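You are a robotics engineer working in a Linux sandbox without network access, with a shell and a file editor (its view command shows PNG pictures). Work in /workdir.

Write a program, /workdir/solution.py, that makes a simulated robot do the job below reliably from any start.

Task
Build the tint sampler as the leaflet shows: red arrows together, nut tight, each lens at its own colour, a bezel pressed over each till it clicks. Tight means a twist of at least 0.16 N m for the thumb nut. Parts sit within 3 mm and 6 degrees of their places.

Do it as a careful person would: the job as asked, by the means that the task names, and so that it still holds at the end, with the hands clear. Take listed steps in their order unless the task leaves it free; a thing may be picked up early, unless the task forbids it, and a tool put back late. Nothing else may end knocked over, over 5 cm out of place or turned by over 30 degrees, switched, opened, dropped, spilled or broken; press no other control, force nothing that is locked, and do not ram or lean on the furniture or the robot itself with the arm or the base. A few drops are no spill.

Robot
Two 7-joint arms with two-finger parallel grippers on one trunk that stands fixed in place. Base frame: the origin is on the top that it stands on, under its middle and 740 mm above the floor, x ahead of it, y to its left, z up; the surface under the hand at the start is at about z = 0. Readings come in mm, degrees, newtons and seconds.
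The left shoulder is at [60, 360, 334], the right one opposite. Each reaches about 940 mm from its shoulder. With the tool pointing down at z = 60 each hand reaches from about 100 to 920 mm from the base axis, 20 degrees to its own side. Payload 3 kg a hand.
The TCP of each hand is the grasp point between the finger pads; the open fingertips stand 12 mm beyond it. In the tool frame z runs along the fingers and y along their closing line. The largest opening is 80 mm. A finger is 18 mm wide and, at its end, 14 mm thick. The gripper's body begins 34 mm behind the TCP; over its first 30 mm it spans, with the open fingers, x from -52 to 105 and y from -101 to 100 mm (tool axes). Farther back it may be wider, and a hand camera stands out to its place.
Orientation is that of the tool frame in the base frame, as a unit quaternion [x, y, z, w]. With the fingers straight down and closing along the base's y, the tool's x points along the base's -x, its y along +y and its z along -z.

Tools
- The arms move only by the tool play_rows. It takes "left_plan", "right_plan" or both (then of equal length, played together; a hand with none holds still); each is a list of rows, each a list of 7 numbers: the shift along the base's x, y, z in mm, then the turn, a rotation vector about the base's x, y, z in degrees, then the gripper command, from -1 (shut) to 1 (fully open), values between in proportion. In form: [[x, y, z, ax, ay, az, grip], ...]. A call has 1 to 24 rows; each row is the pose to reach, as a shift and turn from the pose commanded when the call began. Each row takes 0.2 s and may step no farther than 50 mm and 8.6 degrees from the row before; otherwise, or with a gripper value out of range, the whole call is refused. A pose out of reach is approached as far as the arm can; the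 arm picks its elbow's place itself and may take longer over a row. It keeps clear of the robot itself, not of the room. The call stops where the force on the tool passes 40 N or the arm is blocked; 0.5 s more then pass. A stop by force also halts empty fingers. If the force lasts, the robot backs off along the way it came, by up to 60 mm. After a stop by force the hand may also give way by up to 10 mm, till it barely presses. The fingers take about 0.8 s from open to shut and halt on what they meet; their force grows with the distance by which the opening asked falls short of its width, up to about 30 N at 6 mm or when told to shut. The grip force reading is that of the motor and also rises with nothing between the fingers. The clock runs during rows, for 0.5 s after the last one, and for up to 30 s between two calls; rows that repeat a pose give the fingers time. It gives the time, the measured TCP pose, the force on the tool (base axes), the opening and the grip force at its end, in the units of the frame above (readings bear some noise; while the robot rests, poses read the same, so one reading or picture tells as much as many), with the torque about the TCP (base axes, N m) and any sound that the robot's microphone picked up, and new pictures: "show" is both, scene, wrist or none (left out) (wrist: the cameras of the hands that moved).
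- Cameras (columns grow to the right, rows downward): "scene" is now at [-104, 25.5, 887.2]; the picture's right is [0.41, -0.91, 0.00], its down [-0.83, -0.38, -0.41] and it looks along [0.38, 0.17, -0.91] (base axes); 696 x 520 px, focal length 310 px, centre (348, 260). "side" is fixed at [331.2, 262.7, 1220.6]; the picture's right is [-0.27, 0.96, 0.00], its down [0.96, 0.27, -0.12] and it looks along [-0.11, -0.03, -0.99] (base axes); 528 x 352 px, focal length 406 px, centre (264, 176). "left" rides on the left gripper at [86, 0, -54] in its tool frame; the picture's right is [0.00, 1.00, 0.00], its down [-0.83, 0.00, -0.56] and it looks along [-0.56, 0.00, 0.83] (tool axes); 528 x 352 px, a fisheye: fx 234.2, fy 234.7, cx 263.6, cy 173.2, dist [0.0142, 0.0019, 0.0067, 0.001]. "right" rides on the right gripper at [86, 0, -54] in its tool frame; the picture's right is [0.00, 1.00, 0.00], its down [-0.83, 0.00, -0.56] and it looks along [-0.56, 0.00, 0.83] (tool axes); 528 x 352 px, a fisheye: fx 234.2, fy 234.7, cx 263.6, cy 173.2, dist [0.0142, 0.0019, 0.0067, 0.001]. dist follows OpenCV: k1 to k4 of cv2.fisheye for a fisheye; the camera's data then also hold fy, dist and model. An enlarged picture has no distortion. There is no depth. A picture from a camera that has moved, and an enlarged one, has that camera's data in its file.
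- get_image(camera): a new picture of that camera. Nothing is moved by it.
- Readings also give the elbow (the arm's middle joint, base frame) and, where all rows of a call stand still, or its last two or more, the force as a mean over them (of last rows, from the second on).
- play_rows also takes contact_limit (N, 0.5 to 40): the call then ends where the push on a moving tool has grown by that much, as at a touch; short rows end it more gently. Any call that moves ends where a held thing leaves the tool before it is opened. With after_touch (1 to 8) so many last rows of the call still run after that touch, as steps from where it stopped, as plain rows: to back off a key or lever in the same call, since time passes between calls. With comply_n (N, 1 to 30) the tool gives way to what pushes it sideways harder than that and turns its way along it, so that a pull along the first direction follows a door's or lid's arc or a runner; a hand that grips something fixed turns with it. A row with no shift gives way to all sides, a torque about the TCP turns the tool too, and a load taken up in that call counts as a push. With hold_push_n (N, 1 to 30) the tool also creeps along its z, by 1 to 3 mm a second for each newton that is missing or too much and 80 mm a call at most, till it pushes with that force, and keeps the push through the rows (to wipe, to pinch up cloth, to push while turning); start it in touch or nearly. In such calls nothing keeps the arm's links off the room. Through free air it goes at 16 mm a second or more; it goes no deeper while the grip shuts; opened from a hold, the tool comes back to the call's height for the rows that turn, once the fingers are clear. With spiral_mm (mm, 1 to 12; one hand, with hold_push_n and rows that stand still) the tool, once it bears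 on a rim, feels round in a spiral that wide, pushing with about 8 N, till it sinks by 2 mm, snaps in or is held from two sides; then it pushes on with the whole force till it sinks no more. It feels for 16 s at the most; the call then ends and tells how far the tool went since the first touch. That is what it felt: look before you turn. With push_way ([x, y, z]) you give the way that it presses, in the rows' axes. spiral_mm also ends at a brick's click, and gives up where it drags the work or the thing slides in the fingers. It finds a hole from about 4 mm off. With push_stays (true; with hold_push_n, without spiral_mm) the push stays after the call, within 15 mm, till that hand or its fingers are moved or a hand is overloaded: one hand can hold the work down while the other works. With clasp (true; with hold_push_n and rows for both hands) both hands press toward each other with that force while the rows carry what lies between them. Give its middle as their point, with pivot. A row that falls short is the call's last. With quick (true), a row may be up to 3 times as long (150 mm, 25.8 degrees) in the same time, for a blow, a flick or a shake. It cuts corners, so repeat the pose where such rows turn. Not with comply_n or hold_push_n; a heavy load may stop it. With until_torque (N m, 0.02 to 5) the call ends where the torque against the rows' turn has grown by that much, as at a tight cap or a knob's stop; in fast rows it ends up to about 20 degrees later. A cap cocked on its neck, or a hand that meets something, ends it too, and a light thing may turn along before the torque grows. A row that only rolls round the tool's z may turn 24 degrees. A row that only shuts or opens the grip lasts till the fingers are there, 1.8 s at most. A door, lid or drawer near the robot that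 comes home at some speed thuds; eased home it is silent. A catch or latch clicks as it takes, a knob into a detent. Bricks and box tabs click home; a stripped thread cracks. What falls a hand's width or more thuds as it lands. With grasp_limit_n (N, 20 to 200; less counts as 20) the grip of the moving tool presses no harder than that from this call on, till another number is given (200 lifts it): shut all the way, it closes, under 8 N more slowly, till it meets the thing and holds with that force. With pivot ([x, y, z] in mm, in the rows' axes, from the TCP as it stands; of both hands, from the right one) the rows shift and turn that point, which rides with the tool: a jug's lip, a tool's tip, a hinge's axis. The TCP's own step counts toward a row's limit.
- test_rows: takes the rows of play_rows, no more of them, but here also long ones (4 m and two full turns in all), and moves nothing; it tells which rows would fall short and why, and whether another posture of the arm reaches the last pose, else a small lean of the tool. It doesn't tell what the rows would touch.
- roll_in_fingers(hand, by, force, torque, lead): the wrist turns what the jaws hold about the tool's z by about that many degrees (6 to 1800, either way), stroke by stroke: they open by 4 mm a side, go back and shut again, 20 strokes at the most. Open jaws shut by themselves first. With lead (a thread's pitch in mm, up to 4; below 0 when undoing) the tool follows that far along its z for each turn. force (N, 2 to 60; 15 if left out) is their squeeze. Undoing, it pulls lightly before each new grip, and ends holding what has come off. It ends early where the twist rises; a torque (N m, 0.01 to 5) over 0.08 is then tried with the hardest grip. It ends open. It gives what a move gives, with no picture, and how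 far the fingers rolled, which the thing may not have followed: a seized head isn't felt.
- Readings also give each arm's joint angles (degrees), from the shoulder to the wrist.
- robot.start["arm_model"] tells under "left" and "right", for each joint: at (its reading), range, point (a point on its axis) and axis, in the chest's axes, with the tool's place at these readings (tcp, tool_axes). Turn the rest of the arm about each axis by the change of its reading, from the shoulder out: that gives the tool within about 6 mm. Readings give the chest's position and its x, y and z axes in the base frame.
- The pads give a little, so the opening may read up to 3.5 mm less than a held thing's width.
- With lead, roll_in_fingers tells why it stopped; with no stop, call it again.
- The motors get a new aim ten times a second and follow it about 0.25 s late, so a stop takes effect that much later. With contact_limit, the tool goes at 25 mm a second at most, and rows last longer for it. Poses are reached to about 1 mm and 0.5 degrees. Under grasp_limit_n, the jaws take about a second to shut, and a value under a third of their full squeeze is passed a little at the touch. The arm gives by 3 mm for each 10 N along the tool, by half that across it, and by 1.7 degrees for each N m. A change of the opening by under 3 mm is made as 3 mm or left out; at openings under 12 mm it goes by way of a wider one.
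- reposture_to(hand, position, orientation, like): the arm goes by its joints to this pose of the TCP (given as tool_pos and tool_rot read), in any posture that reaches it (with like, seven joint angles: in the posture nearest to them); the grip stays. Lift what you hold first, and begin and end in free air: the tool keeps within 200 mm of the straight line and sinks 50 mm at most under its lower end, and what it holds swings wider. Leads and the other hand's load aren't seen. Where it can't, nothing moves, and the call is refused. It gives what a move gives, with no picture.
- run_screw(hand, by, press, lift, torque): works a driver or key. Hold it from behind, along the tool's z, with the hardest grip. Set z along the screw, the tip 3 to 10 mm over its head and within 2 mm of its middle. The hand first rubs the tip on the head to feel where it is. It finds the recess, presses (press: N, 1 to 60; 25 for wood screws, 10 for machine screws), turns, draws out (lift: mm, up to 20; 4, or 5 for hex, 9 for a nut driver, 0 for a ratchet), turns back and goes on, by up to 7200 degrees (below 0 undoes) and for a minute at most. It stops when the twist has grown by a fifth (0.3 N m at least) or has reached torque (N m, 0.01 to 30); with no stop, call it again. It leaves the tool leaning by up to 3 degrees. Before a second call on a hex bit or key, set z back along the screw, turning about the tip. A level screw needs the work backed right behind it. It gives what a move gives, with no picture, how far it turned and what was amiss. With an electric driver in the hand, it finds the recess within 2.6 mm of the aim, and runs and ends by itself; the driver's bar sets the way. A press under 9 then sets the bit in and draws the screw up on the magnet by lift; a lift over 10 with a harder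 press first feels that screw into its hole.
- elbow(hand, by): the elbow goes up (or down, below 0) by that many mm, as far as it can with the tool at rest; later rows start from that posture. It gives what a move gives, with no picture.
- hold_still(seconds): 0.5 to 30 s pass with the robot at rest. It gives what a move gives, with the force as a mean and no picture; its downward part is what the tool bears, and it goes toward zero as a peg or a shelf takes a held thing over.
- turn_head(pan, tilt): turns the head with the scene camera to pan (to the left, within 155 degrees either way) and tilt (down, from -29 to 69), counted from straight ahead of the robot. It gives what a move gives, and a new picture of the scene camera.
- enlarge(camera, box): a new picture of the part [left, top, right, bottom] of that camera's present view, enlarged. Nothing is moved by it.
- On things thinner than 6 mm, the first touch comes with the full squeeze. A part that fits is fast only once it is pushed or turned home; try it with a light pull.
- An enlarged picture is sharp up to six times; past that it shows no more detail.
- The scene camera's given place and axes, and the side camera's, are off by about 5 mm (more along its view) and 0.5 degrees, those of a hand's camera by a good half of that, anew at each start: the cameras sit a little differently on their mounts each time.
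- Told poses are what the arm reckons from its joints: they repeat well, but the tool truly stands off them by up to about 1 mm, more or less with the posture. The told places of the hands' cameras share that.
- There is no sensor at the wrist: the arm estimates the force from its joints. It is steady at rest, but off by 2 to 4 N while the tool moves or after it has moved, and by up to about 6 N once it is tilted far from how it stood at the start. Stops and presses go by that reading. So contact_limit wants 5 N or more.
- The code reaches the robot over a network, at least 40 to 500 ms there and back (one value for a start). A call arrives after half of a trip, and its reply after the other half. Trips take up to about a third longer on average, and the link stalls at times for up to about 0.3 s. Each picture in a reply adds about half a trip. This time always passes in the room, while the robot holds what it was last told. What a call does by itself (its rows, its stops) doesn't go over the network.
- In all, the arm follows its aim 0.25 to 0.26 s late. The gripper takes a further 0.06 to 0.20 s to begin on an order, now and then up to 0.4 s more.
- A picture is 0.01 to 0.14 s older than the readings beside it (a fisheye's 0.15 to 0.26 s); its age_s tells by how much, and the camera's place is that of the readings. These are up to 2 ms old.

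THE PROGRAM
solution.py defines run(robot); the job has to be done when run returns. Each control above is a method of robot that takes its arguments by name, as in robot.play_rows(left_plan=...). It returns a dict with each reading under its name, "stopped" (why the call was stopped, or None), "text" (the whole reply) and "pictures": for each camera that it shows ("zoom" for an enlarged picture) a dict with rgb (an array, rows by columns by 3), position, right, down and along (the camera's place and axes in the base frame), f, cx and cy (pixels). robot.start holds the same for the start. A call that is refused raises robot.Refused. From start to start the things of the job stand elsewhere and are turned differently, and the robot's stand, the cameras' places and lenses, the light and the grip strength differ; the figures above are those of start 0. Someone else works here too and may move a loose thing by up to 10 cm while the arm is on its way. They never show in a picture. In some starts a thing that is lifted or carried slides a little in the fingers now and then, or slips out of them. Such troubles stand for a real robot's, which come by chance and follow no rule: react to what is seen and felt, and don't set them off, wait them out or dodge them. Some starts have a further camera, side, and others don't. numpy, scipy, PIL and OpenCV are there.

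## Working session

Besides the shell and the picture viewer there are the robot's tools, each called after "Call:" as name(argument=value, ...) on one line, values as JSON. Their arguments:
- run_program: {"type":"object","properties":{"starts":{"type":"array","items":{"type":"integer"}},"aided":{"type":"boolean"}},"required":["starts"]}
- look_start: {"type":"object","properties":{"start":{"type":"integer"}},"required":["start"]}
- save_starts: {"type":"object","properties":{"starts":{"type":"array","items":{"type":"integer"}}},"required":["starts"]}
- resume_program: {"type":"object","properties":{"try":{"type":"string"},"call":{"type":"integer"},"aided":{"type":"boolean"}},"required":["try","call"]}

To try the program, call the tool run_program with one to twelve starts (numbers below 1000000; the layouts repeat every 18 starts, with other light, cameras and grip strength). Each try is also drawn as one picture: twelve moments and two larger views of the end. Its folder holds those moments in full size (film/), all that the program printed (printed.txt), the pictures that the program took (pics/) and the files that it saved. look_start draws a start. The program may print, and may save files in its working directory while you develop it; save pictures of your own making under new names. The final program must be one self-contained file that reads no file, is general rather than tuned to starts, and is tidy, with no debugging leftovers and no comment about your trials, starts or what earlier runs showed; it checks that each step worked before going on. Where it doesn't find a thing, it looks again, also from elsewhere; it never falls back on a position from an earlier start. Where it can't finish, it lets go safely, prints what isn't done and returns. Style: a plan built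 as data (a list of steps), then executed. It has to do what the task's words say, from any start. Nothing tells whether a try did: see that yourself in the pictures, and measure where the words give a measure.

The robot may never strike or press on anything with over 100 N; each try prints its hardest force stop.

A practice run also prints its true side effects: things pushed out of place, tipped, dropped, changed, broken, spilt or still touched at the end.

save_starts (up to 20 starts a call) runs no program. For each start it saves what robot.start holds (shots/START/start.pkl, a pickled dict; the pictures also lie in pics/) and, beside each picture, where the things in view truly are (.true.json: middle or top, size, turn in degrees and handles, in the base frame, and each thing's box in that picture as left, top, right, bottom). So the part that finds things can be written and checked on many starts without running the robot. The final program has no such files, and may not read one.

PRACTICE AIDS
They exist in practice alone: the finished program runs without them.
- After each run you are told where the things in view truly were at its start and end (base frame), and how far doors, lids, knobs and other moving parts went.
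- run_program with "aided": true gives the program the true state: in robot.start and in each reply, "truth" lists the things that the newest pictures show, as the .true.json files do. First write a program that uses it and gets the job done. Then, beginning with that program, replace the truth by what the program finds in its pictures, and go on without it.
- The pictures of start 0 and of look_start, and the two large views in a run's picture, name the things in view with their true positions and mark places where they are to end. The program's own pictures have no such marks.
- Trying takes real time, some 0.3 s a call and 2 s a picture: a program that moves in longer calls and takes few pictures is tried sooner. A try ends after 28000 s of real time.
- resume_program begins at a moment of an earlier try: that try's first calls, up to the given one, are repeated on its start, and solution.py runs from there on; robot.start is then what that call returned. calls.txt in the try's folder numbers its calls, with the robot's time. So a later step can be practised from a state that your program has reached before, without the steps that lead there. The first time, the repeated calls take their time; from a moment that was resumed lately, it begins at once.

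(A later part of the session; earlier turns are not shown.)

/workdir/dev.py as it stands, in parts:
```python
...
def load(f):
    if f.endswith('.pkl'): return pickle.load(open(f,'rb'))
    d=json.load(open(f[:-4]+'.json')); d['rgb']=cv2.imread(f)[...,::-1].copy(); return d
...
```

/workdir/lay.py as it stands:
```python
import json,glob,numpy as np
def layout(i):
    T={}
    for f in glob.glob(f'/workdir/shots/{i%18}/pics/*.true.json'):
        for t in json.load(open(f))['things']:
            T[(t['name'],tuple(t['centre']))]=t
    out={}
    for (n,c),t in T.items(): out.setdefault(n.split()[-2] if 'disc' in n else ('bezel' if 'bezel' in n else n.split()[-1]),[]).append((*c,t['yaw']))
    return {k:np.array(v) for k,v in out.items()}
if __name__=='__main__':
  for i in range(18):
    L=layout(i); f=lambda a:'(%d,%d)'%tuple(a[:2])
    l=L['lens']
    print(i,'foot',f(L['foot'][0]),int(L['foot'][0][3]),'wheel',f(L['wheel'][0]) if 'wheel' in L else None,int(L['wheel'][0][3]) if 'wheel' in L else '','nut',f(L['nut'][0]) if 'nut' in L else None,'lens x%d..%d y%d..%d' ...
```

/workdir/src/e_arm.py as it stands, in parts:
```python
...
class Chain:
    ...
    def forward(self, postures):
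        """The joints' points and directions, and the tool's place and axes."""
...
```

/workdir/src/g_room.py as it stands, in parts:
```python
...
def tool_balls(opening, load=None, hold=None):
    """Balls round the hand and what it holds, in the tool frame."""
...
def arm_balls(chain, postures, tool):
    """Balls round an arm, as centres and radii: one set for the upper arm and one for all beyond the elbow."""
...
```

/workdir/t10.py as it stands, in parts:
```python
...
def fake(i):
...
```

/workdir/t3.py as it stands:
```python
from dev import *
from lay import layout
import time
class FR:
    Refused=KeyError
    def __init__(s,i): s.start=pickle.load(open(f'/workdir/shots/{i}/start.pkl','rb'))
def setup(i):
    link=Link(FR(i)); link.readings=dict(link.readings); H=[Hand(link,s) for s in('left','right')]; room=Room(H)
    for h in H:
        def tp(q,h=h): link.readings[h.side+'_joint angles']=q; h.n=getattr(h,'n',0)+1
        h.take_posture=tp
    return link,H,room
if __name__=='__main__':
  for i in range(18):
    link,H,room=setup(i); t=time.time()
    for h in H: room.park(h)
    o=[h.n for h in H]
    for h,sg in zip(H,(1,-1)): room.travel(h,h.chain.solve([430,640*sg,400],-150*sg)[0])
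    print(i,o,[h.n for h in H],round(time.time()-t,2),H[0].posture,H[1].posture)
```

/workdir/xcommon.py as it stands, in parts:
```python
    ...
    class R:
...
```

```bash
cd /workdir; grep -v travel runs/026*/trace.txt | cut -c1-200 | tail -n +7; cat > t12.py <<'E'
from t10 import *
job=fake(2); st,H,room=job.stock,job.handler,job.room
LOG=json.load(open('runs/026_start38/log.json')); rows=[]
for side,a,q,b,r,dt in LOG:
    h=job.hands[side=='right']; c=h.chain; a,q,b=map(np.array,(a,q,b)); s=np.linspace(0,1,30)[:,None]; Q=a+s*(q-a); pts,dirs,P,R=c.forward(Q)
    stray=np.linalg.norm(P-P[0]-s*(P[-1]-P[0]),axis=1).max(); sink=min(P[0,2],P[-1,2])-P[:,2].min(); tilt=np.degrees(np.arccos(-R[:,2,2].max()))
    up,out=arm_balls(c,Q,tool_balls(60)); 
    rows.append((r=='ok',stray,sink,tilt,np.abs(b-q).max(),dt))
    if r!='ok' or np.abs(b-q).max()>8: print(side,a.round(),q.round(),b.round() if r=='ok' or 'refused' not in r else '',r[:90],'stray %.0f sink %.0f tilt %.0f'%(stray,sink,tilt),P[[0,-1]].round().tolist())
rows=np.array(rows); ok=rows[rows[:,0]>0]; print('ok max',ok.max(0),'p90',np.percentile(ok,90,axis=0),'mean',ok.mean(0))
E
python t12.py
```

```text
  80.1    SETBACK the left hand has no room there call 35
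  96.0    SETBACK reposture_to was refused: it found no way there; nothing moved call 40
 123.4    SETBACK the left hand has no room there call 49
 133.2    SETBACK the left hand has no room there call 53
 135.9    SETBACK the left hand has no room there call 54
 138.5    ! call 55 reposture_to stopped (left hand): the force on the tool passed its limit at 64 N (the readings are from after the stop); the commanded pose is now the measured one None
 138.5    SETBACK the left arm did not reach its posture: stopped (left hand): the force on the tool passed its limit at 64 N (the readings are from after the stop); the commanded pose is now the meas
 150.5    SETBACK the left hand has no room there call 58
 155.0    SETBACK reposture_to was refused: it found no way there; nothing moved call 59
 173.5    SETBACK the left hand has no room there call 65
 186.6    SETBACK reposture_to was refused: it found no way there; nothing moved call 69
 277.5    SETBACK reposture_to was refused: it found no way there; nothing moved call 95
 338.2    SETBACK the right hand has no room there call 111
 351.4    SETBACK the right hand has no room there call 114
 355.6    SETBACK the right hand has no room there call 115
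 373.0    SETBACK the right hand has no room there call 120
 393.2    SETBACK the right hand has no room there call 125
 423.9    SETBACK the right hand has no room there call 134
left [  42.   14.  -86.  165. -134.  -20. -159.] [  42.    2.    0.  153.   -0.   26. -152.] [  53.    2.  -11.  153.    0.   26. -152.] ok stray 144 sink 11 tilt 16 [[238.0, 459.0, 90.0], [373.0, 80.0, 130.0]]
left [ 69. -20. -68. 165. -40.  29.  71.] [ 45.  -8. -79. 168. 148. -15.  63.]  reposture_to was refused: it found no way there; nothing moved stray 137 sink 3 tilt 23 [[393.0, 292.0, 129.0], [173.0, 488.0, 90.0]]
left [ -24.    7.   -3.  155.    2.   18. -152.] [ 36.  20.   0. 125.  -0.  35. -42.] [ 10.  14.   0. 138.   0.  27. -86.] the left arm did not reach its posture: stopped (left hand): the force on the tool passed  stray 86 sink 0 tilt 0 [[417.0, 548.0, 90.0], [514.0, 32.0, 130.0]]
left [ -46.   23.   81.  150.  -44.   34. -141.] [ -99.   28.   85.  164.  -66.   31. -156.]  reposture_to was refused: it found no way there; nothing moved stray 30 sink 0 tilt 1 [[372.0, 78.0, 129.0], [381.0, 339.0, 90.0]]
left [-28.  12.  -1. 124.   0.  44. -82.] [-135.   27.   88.  166.  -67.   30.  -82.]  reposture_to was refused: it found no way there; nothing moved stray 94 sink 27 tilt 13 [[553.0, 625.0, 200.0], [331.0, 506.0, 90.0]]
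left [-71.  17.  60. 153. 142. -23. -50.] [ 22.   2.   0. 162.  -0.  15.  76.] [ 12.   2.  10. 162.  -2.  15.  77.] ok stray 116 sink 8 tilt 15 [[302.0, 457.0, 90.0], [397.0, 223.0, 90.0]]
left [-31.  20.  81. 150. -40.  33.  78.] [-51.  27.  89. 167. -67.  30.  80.]  reposture_to was refused: it found no way there; nothing moved stray 9 sink 0 tilt 1 [[295.0, 12.0, 130.0], [231.0, 106.0, 90.0]]
right [  43.   19.  -58.  150. -140.  -25.   34.] [-24.   2.  -0. 153.   0.  26. -18.] [-14.   2. -10. 153.   0.  26. -18.] ok stray 103 sink 5 tilt 20 [[336.0, -378.0, 90.0], [444.0, -529.0, 130.0]]
ok max [  1.   158.01  35.1   37.99  11.53  15.7 ] p90 [  1.   133.    25.98  26.06   3.58   5.01] mean [ 1.   65.46  9.06 10.65  2.05  3.5 ]
```

```bash
cd /workdir; cat >> t12.py <<'E'
print()
for side,a,q,b,r,dt in LOG:
    if q[3]>160: print(side[0],np.round(q).astype(int),r[:20],end=' | ')
c=job.hands[0].chain
for side,a,q,b,r,dt in LOG:
    if 'force' in r: print('\n',c.forward(np.array([a,b,q]))[2:], dt)
E
python t12.py | tail -n +11; sed -n 54,57p runs/026*/calls.txt; ls runs/026*/film
```

```text
l [  42   14  -87  165 -133  -20 -160] ok | l [ -40  -22   71  164   43   30 -110] ok | l [106  30 -81 160  65  33 -65] ok | l [ 72 -22 -71 164 -43  30  73] ok | l [ 45  -8 -79 168 148 -15  63] reposture_to was ref | l [ -99   28   85  164  -66   31 -156] reposture_to was ref | l [  6   4   0 161   0  16 -62] ok | l [ 73 -22 -71 164 -43  30 -80] ok | l [ 100   16  -81  163 -132  -21 -136] ok | l [  96  -22  -71  164  -43   30 -147] ok | l [  72   15  -84  164 -133  -21  -73] ok | l [-135   27   88  166  -67   30  -82] reposture_to was ref | l [-51 -22  71 164  43  30 -19] ok | l [-85  29  82 161 -66  32  28] ok | l [-63  14  79 163 -43  20  85] ok | l [ 22   2   0 162   0  15  76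] ok | l [-53 -22  71 164  43  30 -13] ok | l [-51  27  89 167 -67  30  80] reposture_to was ref | l [-65 -22  71 164  43  30  76] ok | l [-62   9  84 165 146 -17  12] ok | r [ -55  -22   71  164   43   30 -149] ok | r [  -6   17   79  162  131  -22 -113] ok | r [102  28 -86 165  66  30 -94] ok | r [-109   17   79  161  131  -22  -71] ok | r [-61 -22  71 164  43  30  -4] ok | r [-82 -22  71 164  43  30 -92] ok | r [-119  -27   90  168   67   29 -123] ok | 
 (array([[417.48, 547.72,  89.63],
       [554.08, 274.82, 113.33],
       [514.11,  32.25, 129.89]]), array([[[ 0.53,  0.85,  0.  ],
        [ 0.85, -0.53, -0.  ],
        [-0.  ,  0.  , -1.  ]],

       [[ 0.1 ,  0.99,  0.01],
        [ 0.99, -0.1 , -0.  ],
        [-0.  ,  0.01, -1.  ]],

       [[-0.21,  0.98, -0.  ],
        [ 0.98,  0.21,  0.  ],
        [ 0.  , -0.  , -1.  ]]])) 2.5999999999999943
54 135.9 s reposture_to
55 138.5 s reposture_to
56 142.8 s reposture_to
57 148.6 s reposture_to
00_0s.png
01_28s.png
02_48s.png
03_77s.png
04_96s.png
05_127s.png
06_157s.png
07_199s.png
08_238s.png
09_303s.png
10_365s.png
11_434s.png
```

View /workdir/runs/026_start38/film.png

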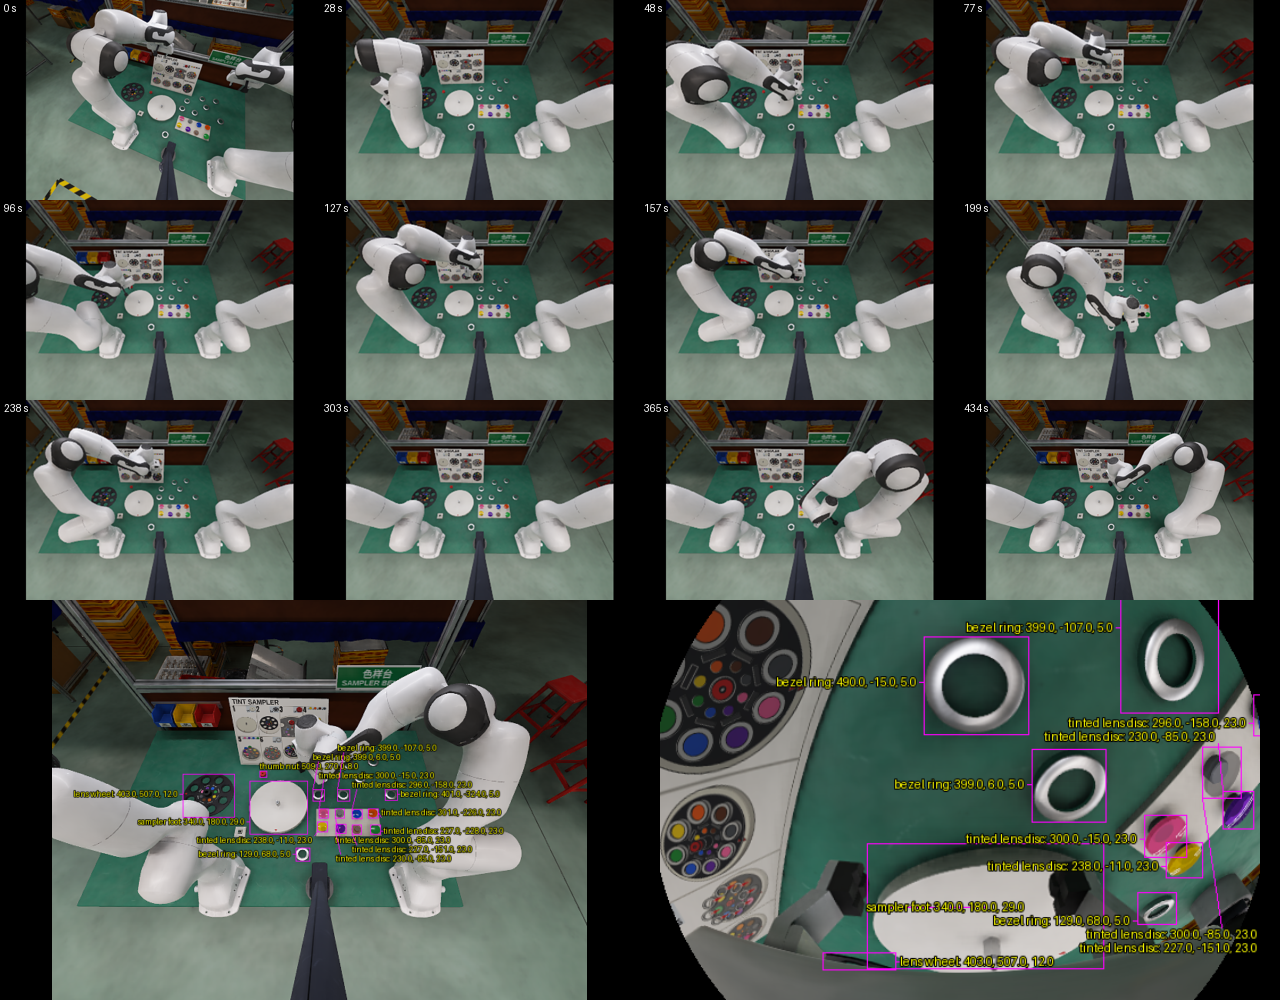

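```bash
cd /workdir && ls && wc -l src/* && cat build.py && cat src/a_head.py src/c_parts.py
```

```text
__pycache__
build.py
dev.py
lay.py
m1.pkl
m1.py
m10.py
m11.py
m12.py
m13.py
m2.py
m3.py
m4.py
m5.py
m6.py
m7.py
m8.py
m9.py
meas.py
mont.py
pics
runs
shots
solution.py
src
start0
t1.py
t10.py
t11.py
t12.py
t2.py
t3.py
t4.py
t5.py
t6.py
t7.py
t8.py
t9.py
v
x1.py
xcommon.py
xl.py
   98 src/a_head.py
  180 src/b_view.py
  100 src/c_parts.py
  168 src/d_find.py
   92 src/e_arm.py
  173 src/f_hand.py
  170 src/g_room.py
  152 src/h_stock.py
  198 src/i_handle.py
  240 src/j_job.py
   39 src/z_debug.py
 1610 total
import glob,sys
files=sorted(glob.glob('/workdir/src/[a-y]_*.py'))
text=''.join(open(f).read().rstrip('\n')+'\n\n\n' for f in files).rstrip('\n')+'\n'
if 'final' not in sys.argv: text+=open('/workdir/src/z_debug.py').read()
for extra in sys.argv[1:]:
    if extra.endswith('.py'): text+=open(extra).read()
open('/workdir/solution.py','w').write(text); compile(text,'solution.py','exec'); print(len(text.splitlines()),'lines')
"""Builds the tint sampler: wheel on the foot, thumb nut tight, eight lenses, eight bezels.

Lengths are in mm and angles in degrees, in the base frame unless a name says otherwise.
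"""
from collections import namedtuple

import cv2
import numpy as np
from scipy.ndimage import distance_transform_edt, gaussian_filter1d, map_coordinates, maximum_filter
from scipy.optimize import linear_sum_assignment
from scipy.spatial.transform import Rotation

# ---------------------------------------------------------------- poses

UP = np.array([0.0, 0.0, 1.0])


def turn(vector):
    """The rotation matrix of a rotation vector."""
    return Rotation.from_rotvec(np.array(vector, float), degrees=True).as_matrix()


def turn_of(matrix):
    return Rotation.from_matrix(matrix).as_rotvec(degrees=True)


def heading(degrees):
    """Level unit vectors at these angles from the x axis."""
    a = np.radians(degrees)
    return np.stack([np.cos(a), np.sin(a), np.zeros_like(a)], -1)


def bearing(vector):
    return np.degrees(np.arctan2(vector[..., 1], vector[..., 0]))


def wrap(degrees):
    return (degrees + 180.0) % 360.0 - 180.0


def apart(a, b=(0.0, 0.0)):
    """The level distance between points."""
    return np.linalg.norm(np.asarray(a)[..., :2] - np.asarray(b)[..., :2], axis=-1)


class Pose:
    """A frame: its origin p and its axes as the columns of R."""

    def __init__(self, p, R=np.eye(3)):
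        self.p, self.R = np.array(p, float), np.array(R, float)

    def __matmul__(self, other):
        return Pose(self(other.p), self.R @ other.R)

    def __call__(self, points):
        return np.asarray(points, float) @ self.R.T + self.p

    def inverse(self):
        return Pose(-self.p @ self.R, self.R.T)

    def shifted(self, by):
        return Pose(self.p + by, self.R)

    def turned(self, by, about=None):
        about = self.p if about is None else about
        return Pose(about + turn(by) @ (self.p - about), turn(by) @ self.R)

    @property
    def yaw(self):
        return float(bearing(self.R[:, 0]))

    @property
    def tilt(self):
        return float(np.degrees(np.arccos(min(1.0, abs(self.R[2, 2])))))


def level(p, yaw=0.0):
    return Pose(p, turn(yaw * UP))


def pointing_down(p, yaw):
    """The tool with its fingers down and its camera looking along the heading yaw."""
    return Pose(p, turn(yaw * UP) @ np.diag([-1.0, 1.0, -1.0]))


def unit(vectors):
    return vectors / (np.linalg.norm(vectors, axis=-1, keepdims=True) + 1e-12)


def dot(a, b):
    return (a * b).sum(-1, keepdims=True)


def grid(*axes):
    """Every combination of the values, one to a row."""
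    return np.stack(np.meshgrid(*axes, indexing="ij"), -1).reshape(-1, len(axes)).astype(float)


# ---------------------------------------------------------------- the parts
# Each part's frame stands in the middle of its underside; the x axis points at the red arrow.

FOOT_RADIUS, FOOT_TOP, STUD_TOP, PITCH = 125.7, 22.0, 58.0, 1.25
WHEEL_RADIUS, PLATE, WINDOW, RIM_TOP, HUB_RADIUS, HUB_TOP = 112.8, 4.0, 17.57, 7.5, 16.5, 24.0
RIM_RADIUS = 22.9
NUT_RADIUS, NUT_HEIGHT = 14.9, 15.0
LENS_RADIUS, LENS_EDGE, PEG_TOP = 20.0, 4.5, 20.0
BEZEL_RADIUS, BEZEL_HOLE, BEZEL_WALL, BEZEL_TOP = 26.5, 17.4, 8.25, 9.0
POCKET_ANGLES = 22.5 + 45.0 * np.arange(8)
POCKETS = 80.0 * heading(POCKET_ANGLES) + PLATE * UP
DOTS = 32.0 * heading(POCKET_ANGLES) + PLATE * UP

LEAFLET_DEPTH, LEAFLET_WIDTH, LEAFLET_HEIGHT = 223.0, 424.0, 200.0

# The lenses' colours over white, in the leaflet's order.
TINTS = {"yellow": (100, 90, 1), "orange": (99, 35, 1), "brown": (68, 58, 53), "grey": (65, 65, 65),
         "pink": (101, 42, 72), "purple": (40, 13, 75), "blue": (7, 30, 92), "green": (16, 77, 30)}

# The room that each kind takes up, as posts round its axis: radius and top.
BULK = {
    "foot": [(FOOT_RADIUS, FOOT_TOP), (10.0, STUD_TOP)],
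    "wheel": [(WHEEL_RADIUS, RIM_TOP), (HUB_RADIUS, HUB_TOP)],
    "nut": [(NUT_RADIUS, NUT_HEIGHT)],
    "lens": [(LENS_RADIUS, LENS_EDGE + 1.5)],
    "bezel": [(BEZEL_RADIUS, BEZEL_TOP)],
    "peg": [(42.0, 8.0), (10.0, PEG_TOP)],
}

Shape = namedtuple("Shape", "outline tubes radius height")


def wheel_shape(covered=(), nut=False):
    """The wheel, with bezels on the covered pockets."""
    edges = [circle(*dot, 7.68) for dot in DOTS] + [circle(0, 0, z, WHEEL_RADIUS, 4.0) for z in (0.0, PLATE)]
    tubes = [(0, 0, -1, HUB_RADIUS, PLATE, HUB_TOP + NUT_HEIGHT * nut), (0, 0, 104, WHEEL_RADIUS, 0.0, PLATE)]
    for index, (x, y, _) in enumerate(POCKETS):
        if index in covered:
            tubes.append((x, y, -1, BEZEL_RADIUS, PLATE, PLATE + BEZEL_WALL))
            edges += [circle(x, y, PLATE + BEZEL_WALL, BEZEL_RADIUS), circle(x, y, PLATE + BEZEL_TOP, BEZEL_HOLE)]
        else:
            tubes += [(x, y, WINDOW, RIM_RADIUS, 0.0, PLATE), (x, y, 20.5, RIM_RADIUS, PLATE, RIM_TOP)]
            edges += [circle(x, y, z, WINDOW) for z in (0.0, PLATE)] + [circle(x, y, RIM_TOP, RIM_RADIUS, 3.0)]
    return Shape(joined(edges), tubes, WHEEL_RADIUS, PLATE)


def foot_shape():
    edges = [circle(0, 0, z, FOOT_RADIUS, 4.0) for z in (0.0, FOOT_TOP)]
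    return Shape(joined(edges), [(0, 0, -1, FOOT_RADIUS, 0.0, FOOT_TOP)], FOOT_RADIUS, FOOT_TOP)


def ring_shape(radius, wall, hole=None, top=None, lip=None, waist=0.0):
    edges = [circle(0, 0, z, radius, 1.0) for z in (waist, wall)]
    edges += [circle(0, 0, z, hole, 1.0) for z in (top, lip) if z is not None]
    return Shape(joined(edges), [(0, 0, hole or -1, radius, 0.0, wall)], radius, wall)


SHAPES = {
    "foot": foot_shape(),
    "wheel": wheel_shape(),
    "nut": ring_shape(NUT_RADIUS, NUT_HEIGHT, 4.3, NUT_HEIGHT, waist=6.2),
    "lens": ring_shape(LENS_RADIUS, LENS_EDGE),
    "bezel": ring_shape(BEZEL_RADIUS, BEZEL_WALL, BEZEL_HOLE, BEZEL_TOP, 5.7),
}


def visible(shape, pose, view):
    return in_sight(shape.outline, pose.inverse()(view.camera.p), shape.tubes)


def leaflet_border(margin):
    """Points round the sloping leaflet, this far outside its edge; its frame lies in the middle of its lower edge."""
    slope = np.array([LEAFLET_DEPTH, 0.0, LEAFLET_HEIGHT])
    low, high, side = -margin * unit(slope), slope + margin * unit(slope), np.array([0, LEAFLET_WIDTH / 2 + margin, 0])
    corners = [low - side, low + side, high + side, high - side]
    return np.vstack([np.linspace(corners[k - 1], corners[k], 12) for k in range(4)])


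def envelope(pose, radius, height):
    """Points round the foot and the top of a cylinder."""
    ring = radius * heading(np.arange(0, 360, 30))
    return pose(np.vstack([ring, ring + height * UP]))


class Thing:
    """A part of the sampler, or a peg of the lens tray. Its pose is None till it has been seen."""

    def __init__(self, kind, colour=None, pose=None):
        self.kind, self.colour, self.pose = kind, colour, pose
        self.name = f"{colour} {kind}" if colour else kind
        self.seat = None  # its pose in the wheel's frame, once it is fitted
        self.rough = False  # seen by the head's camera alone

    @property
    def posts(self):
        x, y, z = self.pose.p
        rise = BULK[self.kind][0][0] * np.sin(np.radians(self.pose.tilt))
        return [(x, y, radius, z + top + rise) for radius, top in BULK[self.kind]]
```

```bash
cd /workdir && cat src/e_arm.py src/f_hand.py
```

```text
# ---------------------------------------------------------------- the arms

TIP = 11.5  # from the grasp point to the fingertips
FULL_OPENING = 80.0
HOVER = 90.0  # the height of the grasp point from which a hand goes straight down
ROW_SHIFT, ROW_TURN, ROW_ROLL, ROWS = 40.0, 8.0, 23.0, 24
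STRETCHED = 35.0  # the elbow's reading at which the arm is nearly straight


def spin(axis, degrees):
    """Rotation matrices about one axis by each of the angles."""
    cross = np.cross(np.eye(3), axis)
    a = np.radians(degrees)[:, None, None]
    return np.eye(3) + np.sin(a) * cross + (1 - np.cos(a)) * (cross @ cross)


def angle_between(a, b):
    return np.arccos(np.clip(unit(a) @ unit(b), -1, 1))


class Chain:
    """An arm's kinematics, for many postures at once.

    The wrist sits to one side of the tool's axis. Its swing round that axis, which is 0 with the wrist
    between the tool and the shoulder, picks one of the postures that reach a pose.
    """

    def __init__(self, model, chest):
        self.zero, self.range = np.array(model["at"]), np.array(model["range"])
        self.range[3, 0] = STRETCHED
        self.points = chest(model["point"])
        self.axes = unit(np.array(model["axis"]) @ chest.R.T)
        self.tool = chest @ Pose(model["tcp"], Rotation.from_matrix(np.transpose(model["tool_axes"])).as_matrix())
        self.shoulder, _, upper_end, elbow, wrist = self.points[:5]
        down = self.tool.R[:, 2]
        self.drop = (self.tool.p - wrist) @ down
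        aside = self.tool.p - wrist - self.drop * down
        self.offset = np.linalg.norm(aside)
        self.bones = np.linalg.norm([elbow - self.shoulder, wrist - elbow], axis=1)
        hinge = np.cross(upper_end - self.shoulder, elbow - upper_end)
        senses = np.array([UP, hinge, upper_end - self.shoulder, hinge, wrist - elbow, np.cross(aside, down), down])
        self.directions = np.vstack([self.axes * np.sign(dot(self.axes, senses)), self.tool.R[:, 0]])
        self.bends = angle_between(self.directions[2], elbow - self.shoulder), \
            angle_between(self.directions[4], wrist - elbow)

    def forward(self, postures):
        """The joints' points and directions, and the tool's place and axes."""
        R, p = np.tile(np.eye(3), (len(postures), 1, 1)), np.zeros((len(postures), 3))
        points, directions = [], []
        for point, axis, direction, change in zip(self.points, self.axes, self.directions, (postures - self.zero).T):
            points.append(R @ point + p)
            directions.append(R @ direction)
            R = R @ spin(axis, change)
            p = points[-1] - R @ point
        return np.stack(points, 1), np.stack(directions, 1), R @ self.tool.p + p, R @ self.tool.R

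    def solve(self, places, yaws, swings=0.0, flips=1.0):
        """The postures that point the tool down at these places; NaN where there is none.

        A flip of -1 gives the same place of the elbow with the shoulder turned the other way round.
        """
        places, yaws, swings = np.broadcast_arrays(np.atleast_2d(places), np.c_[yaws], np.c_[swings])
        outward = heading(bearing(places - self.shoulder) + swings[:, 0])
        across = np.cross(UP, outward)
        span = places + self.drop * UP - self.offset * outward - self.shoulder
        length, along = np.linalg.norm(span, axis=1, keepdims=True), unit(span)
        upper, lower = self.bones
        with np.errstate(invalid="ignore", divide="ignore"):
            rise = np.arccos((upper ** 2 + length ** 2 - lower ** 2) / (2 * upper * length)) + self.bends[0]
            fall = np.arccos((lower ** 2 + length ** 2 - upper ** 2) / (2 * lower * length)) + self.bends[1]
            side = unit(across - dot(across, along) * along)
            lean = dot(along, across) / np.tan(fall) / dot(side, across)
            top = np.cross(along, side)
            elbow = lean * side + np.sqrt(1 - lean ** 2) * top * np.sign(top[:, 2:])
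        upper_arm, hinge = np.cos(rise) * along + np.sin(rise) * elbow, np.cross(elbow, along)
        pitch = unit(np.cross(UP, upper_arm))
        wanted = [pitch * np.sign(dot(pitch, hinge)) * np.c_[flips], upper_arm, hinge,
                  np.cos(fall) * along - np.sin(fall) * elbow, across, -UP, -heading(yaws[:, 0])]
        R, changes = np.tile(np.eye(3), (len(places), 1, 1)), []
        for axis, direction, want in zip(self.axes, self.directions[1:], wanted):
            have = R @ direction
            changes.append(np.degrees(np.arctan2(dot(R @ axis, np.cross(have, want)), dot(have, want)))[:, 0])
            R = R @ spin(axis, changes[-1])
        middle = self.range.mean(1)
        return middle + wrap(self.zero + np.transpose(changes) - middle)

    def slack(self, postures):
        """How far the tightest joint is from its end; joints that turn far in a short move count for less."""
        left = np.minimum(postures - self.range[:, 0], self.range[:, 1] - postures) / [5, 2, 5, 1, 2, 1, 2]
        return np.nan_to_num(left, nan=-90.0).min(-1)


# ---------------------------------------------------------------- the hands

MOUNT = Pose([86.2, 0.0, -53.8], turn([0, -34.22, 0]) @ [[0, -1, 0], [1, 0, 0], [0, 0, 1]])
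SHUT = 0.0


class Setback(Exception):
    """Something went wrong that another try may mend."""


class Link:
    """The robot, with its newest readings and the number of snaps that it has heard."""

    def __init__(self, robot):
        self.robot, self.readings, self.snaps = robot, robot.start, 0

    def __call__(self, control, **arguments):
        try:
            reply = getattr(self.robot, control)(**arguments)
        except self.robot.Refused as refusal:
            raise Setback(f"{control} was refused: {refusal}") from None
        if "left_tool_pos" in reply:
            self.readings = reply
        self.snaps += "snap" in str(reply.get("heard"))
        return reply

    def enlarged(self, name, whole, pixels):
        """An enlarged view of the square round these pixels of a camera's whole view."""
        low, high = np.clip(pixels.min(0), 0, whole.size), np.clip(pixels.max(0), 0, whole.size)
        half = np.clip((high - low).max() / 2, whole.size[0] / 12, whole.size[1] / 2)
        middle = np.clip((low + high) / 2, half, whole.size - half)
        box = [int(round(edge)) for edge in (*(middle - half), *(middle + half))]
        return View(self("enlarge", camera=name, box=box)["pictures"]["zoom"], whole.camera)


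def pad_shape(width):
    """The borders of the black finger pads, in the tool frame."""
    borders = [([8.64, 9.33, -6.0], [8.64, 9.33, 7.5]), ([7.0, 8.25, -6.55], [-7.5, 8.25, -6.55]),
               ([8.64, 2.5, 8.5], [8.64, 7.5, 8.5]), ([-8.64, 2.5, -6.55], [-8.64, 7.5, -6.55])]
    edges = [line(*(np.add(ends, [0, width / 2, 0]) * [1, side, 1])) for ends in borders for side in (-1, 1)]
    return Shape(joined(edges), [], width / 2, 0.0)


class Hand:
    """One arm with its gripper and camera. Its aim is the pose that the tool would take in free air."""

    def __init__(self, link, side):
        start = link.robot.start
        self.link, self.side, self.lens = link, side, start["pictures"][side]
        self.chain = Chain(start["arm_model"][side], Pose(start["chest position"], np.transpose(start["chest axes"])))
        self.outward = np.sign(self.chain.shoulder[1])
        self.berth = self.chain.shoulder * [1, 1, 0] + [0, 580 * self.outward, 270]
        self.mount, self.aim, self.opening = MOUNT, self.pose, FULL_OPENING
        self.load = self.hold = None  # the thing in the fingers, and its pose in the tool frame

    def reading(self, name):
        return np.array(self.link.readings[f"{self.side}_{name}"], float)

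    @property
    def pose(self):
        return Pose(self.reading("tool_pos"), Rotation.from_quat(self.reading("tool_rot")).as_matrix())

    @property
    def yaw(self):
        return self.pose.yaw + 180

    @property
    def posture(self):
        return self.reading("joint angles")

    @property
    def width(self):
        return float(self.reading("width"))

    @property
    def parked(self):
        return apart(self.pose.p, self.berth) < 20

    def play(self, poses, **options):
        """Plays one row for each pose."""
        grip = 2 * self.opening / FULL_OPENING - 1
        rows = [[*(pose.p - self.aim.p), *turn_of(pose.R @ self.aim.R.T), grip] for pose in poses]
        reply = self.link("play_rows", **{f"{self.side}_plan": np.round(rows, 3).tolist()}, **options)
        self.aim = self.pose if reply["stopped"] else poses[-1]
        return reply

    def way(self, goal, step=ROW_SHIFT, start=None):
        """Poses along the straight way to the goal."""
        start = start or self.aim
        shift, spin_by = goal.p - start.p, turn_of(goal.R @ start.R.T)
        count = int(max(np.linalg.norm(shift) / step, np.linalg.norm(spin_by) / ROW_TURN)) + 1
        return [start.turned(spin_by * share).shifted(shift * share) for share in np.arange(1, count + 1) / count]

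    def move(self, goal, step=ROW_SHIFT, **options):
        """Goes straight to a pose in free air."""
        for _ in range(3):
            rows = self.way(goal, step) + [goal]
            for first in range(0, len(rows), ROWS):
                stopped = self.play(rows[first:first + ROWS], **options)["stopped"]
                if stopped:
                    raise Setback(f"the {self.side} hand stopped: {stopped}")
            self.aim = self.pose
            if np.linalg.norm(self.aim.p - goal.p) < 1.0:
                return
        if np.linalg.norm(self.aim.p - goal.p) > 3.0:
            raise Setback(f"the {self.side} hand fell short of its goal")

    def lower(self, goal):
        """Goes down to a pose, feeling its way over the last stretch; False if it met something."""
        if self.aim.p[2] > goal.p[2] + 28:
            self.move(goal.shifted(25 * UP))
        return not self.play(self.way(goal, 5.0) + [goal], contact_limit=7)["stopped"]

    def rise(self):
        if self.pose.p[2] < HOVER - 3:
            self.move(pointing_down([*self.pose.p[:2], HOVER], self.yaw))

    def rock_down(self, goal, high, low):
        """Goes from one height over a pose to another, rocking so that a held part finds its way in.

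        Returns how far above the pose the tool ends.
        """
        rocks = 4.0 * np.sin(0.4 * np.pi * np.arange(21)) * (0.6 if self.load.kind == "wheel" else 1.0)
        rows = [goal.turned(rock * UP).shifted(z * UP) for rock, z in zip(rocks, np.linspace(high, low, len(rocks)))]
        self.play(rows, contact_limit=16)
        return self.pose.p[2] - goal.p[2]

    def screw(self, angle, **options):
        """Turns clockwise, and sinks as the thread does."""
        shares = np.linspace(0, 1, int(angle / ROW_ROLL) + 2)[1:]
        return self.play([self.aim.turned(-by * UP).shifted(-PITCH * by / 360 * UP) for by in angle * shares], **options)

    def grip(self, opening):
        if opening != self.opening:
            self.opening = opening
            self.play([self.aim])

    def take_posture(self, posture):
        points, _, place, axes = self.chain.forward(posture[None])
        reply = self.link("reposture_to", hand=self.side, position=place[0].tolist(), like=posture.tolist(),
                          orientation=Rotation.from_matrix(axes[0]).as_quat().tolist())
        self.aim = self.pose
        if reply["stopped"] or np.linalg.norm(self.reading("elbow") - points[0, 3]) > 60:
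            raise Setback(f"the {self.side} arm did not reach its posture: {reply['stopped']}")

    def look(self, points=None):
        """The camera's view, enlarged round the points if there are any, with the hand masked."""
        tool = self.pose
        if points is None:
            view = View(self.link("get_image", camera=self.side)["pictures"][self.side], tool @ self.mount)
        else:
            whole = View(self.lens, tool @ self.mount)
            view = self.link.enlarged(self.side, whole, whole.project(points))
        for side in (-1, 1):
            outward = np.array([1, side, 1])
            pad = grid([-9.5, 9.5], self.width / 2 + np.array([-0.5, 15.0]), [-7.0, 10.0])
            root = grid([-12.0, 12.0], self.width / 2 + np.array([10.0, 30.0]), [-36.0])
            view.hide(tool(pad * outward))
            view.hide(tool(np.vstack([pad[pad[:, 2] < 0], root]) * outward))
        for y in range(-120, 120, 20):
            view.hide(tool(grid([-25.0, 25.0], [y, y + 20], [-32.0, -60.0])))
        return view

    def calibrate(self):
        """Finds where the camera truly sits from its picture of the open fingers."""
        shape, whole = pad_shape(self.width), View(self.lens, MOUNT)
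        view = self.link.enlarged(self.side, whole, whole.project(1.2 * shape.outline.points))
        fit = view.locate(shape, Pose([0, 0, 0]), np.array([3.0, 3.0, 3.0, 0.05, 0.05, 0.05]))
        if fit.support > 0.6:
            self.mount = fit.pose.inverse() @ MOUNT
        return fit.support > 0.6
```

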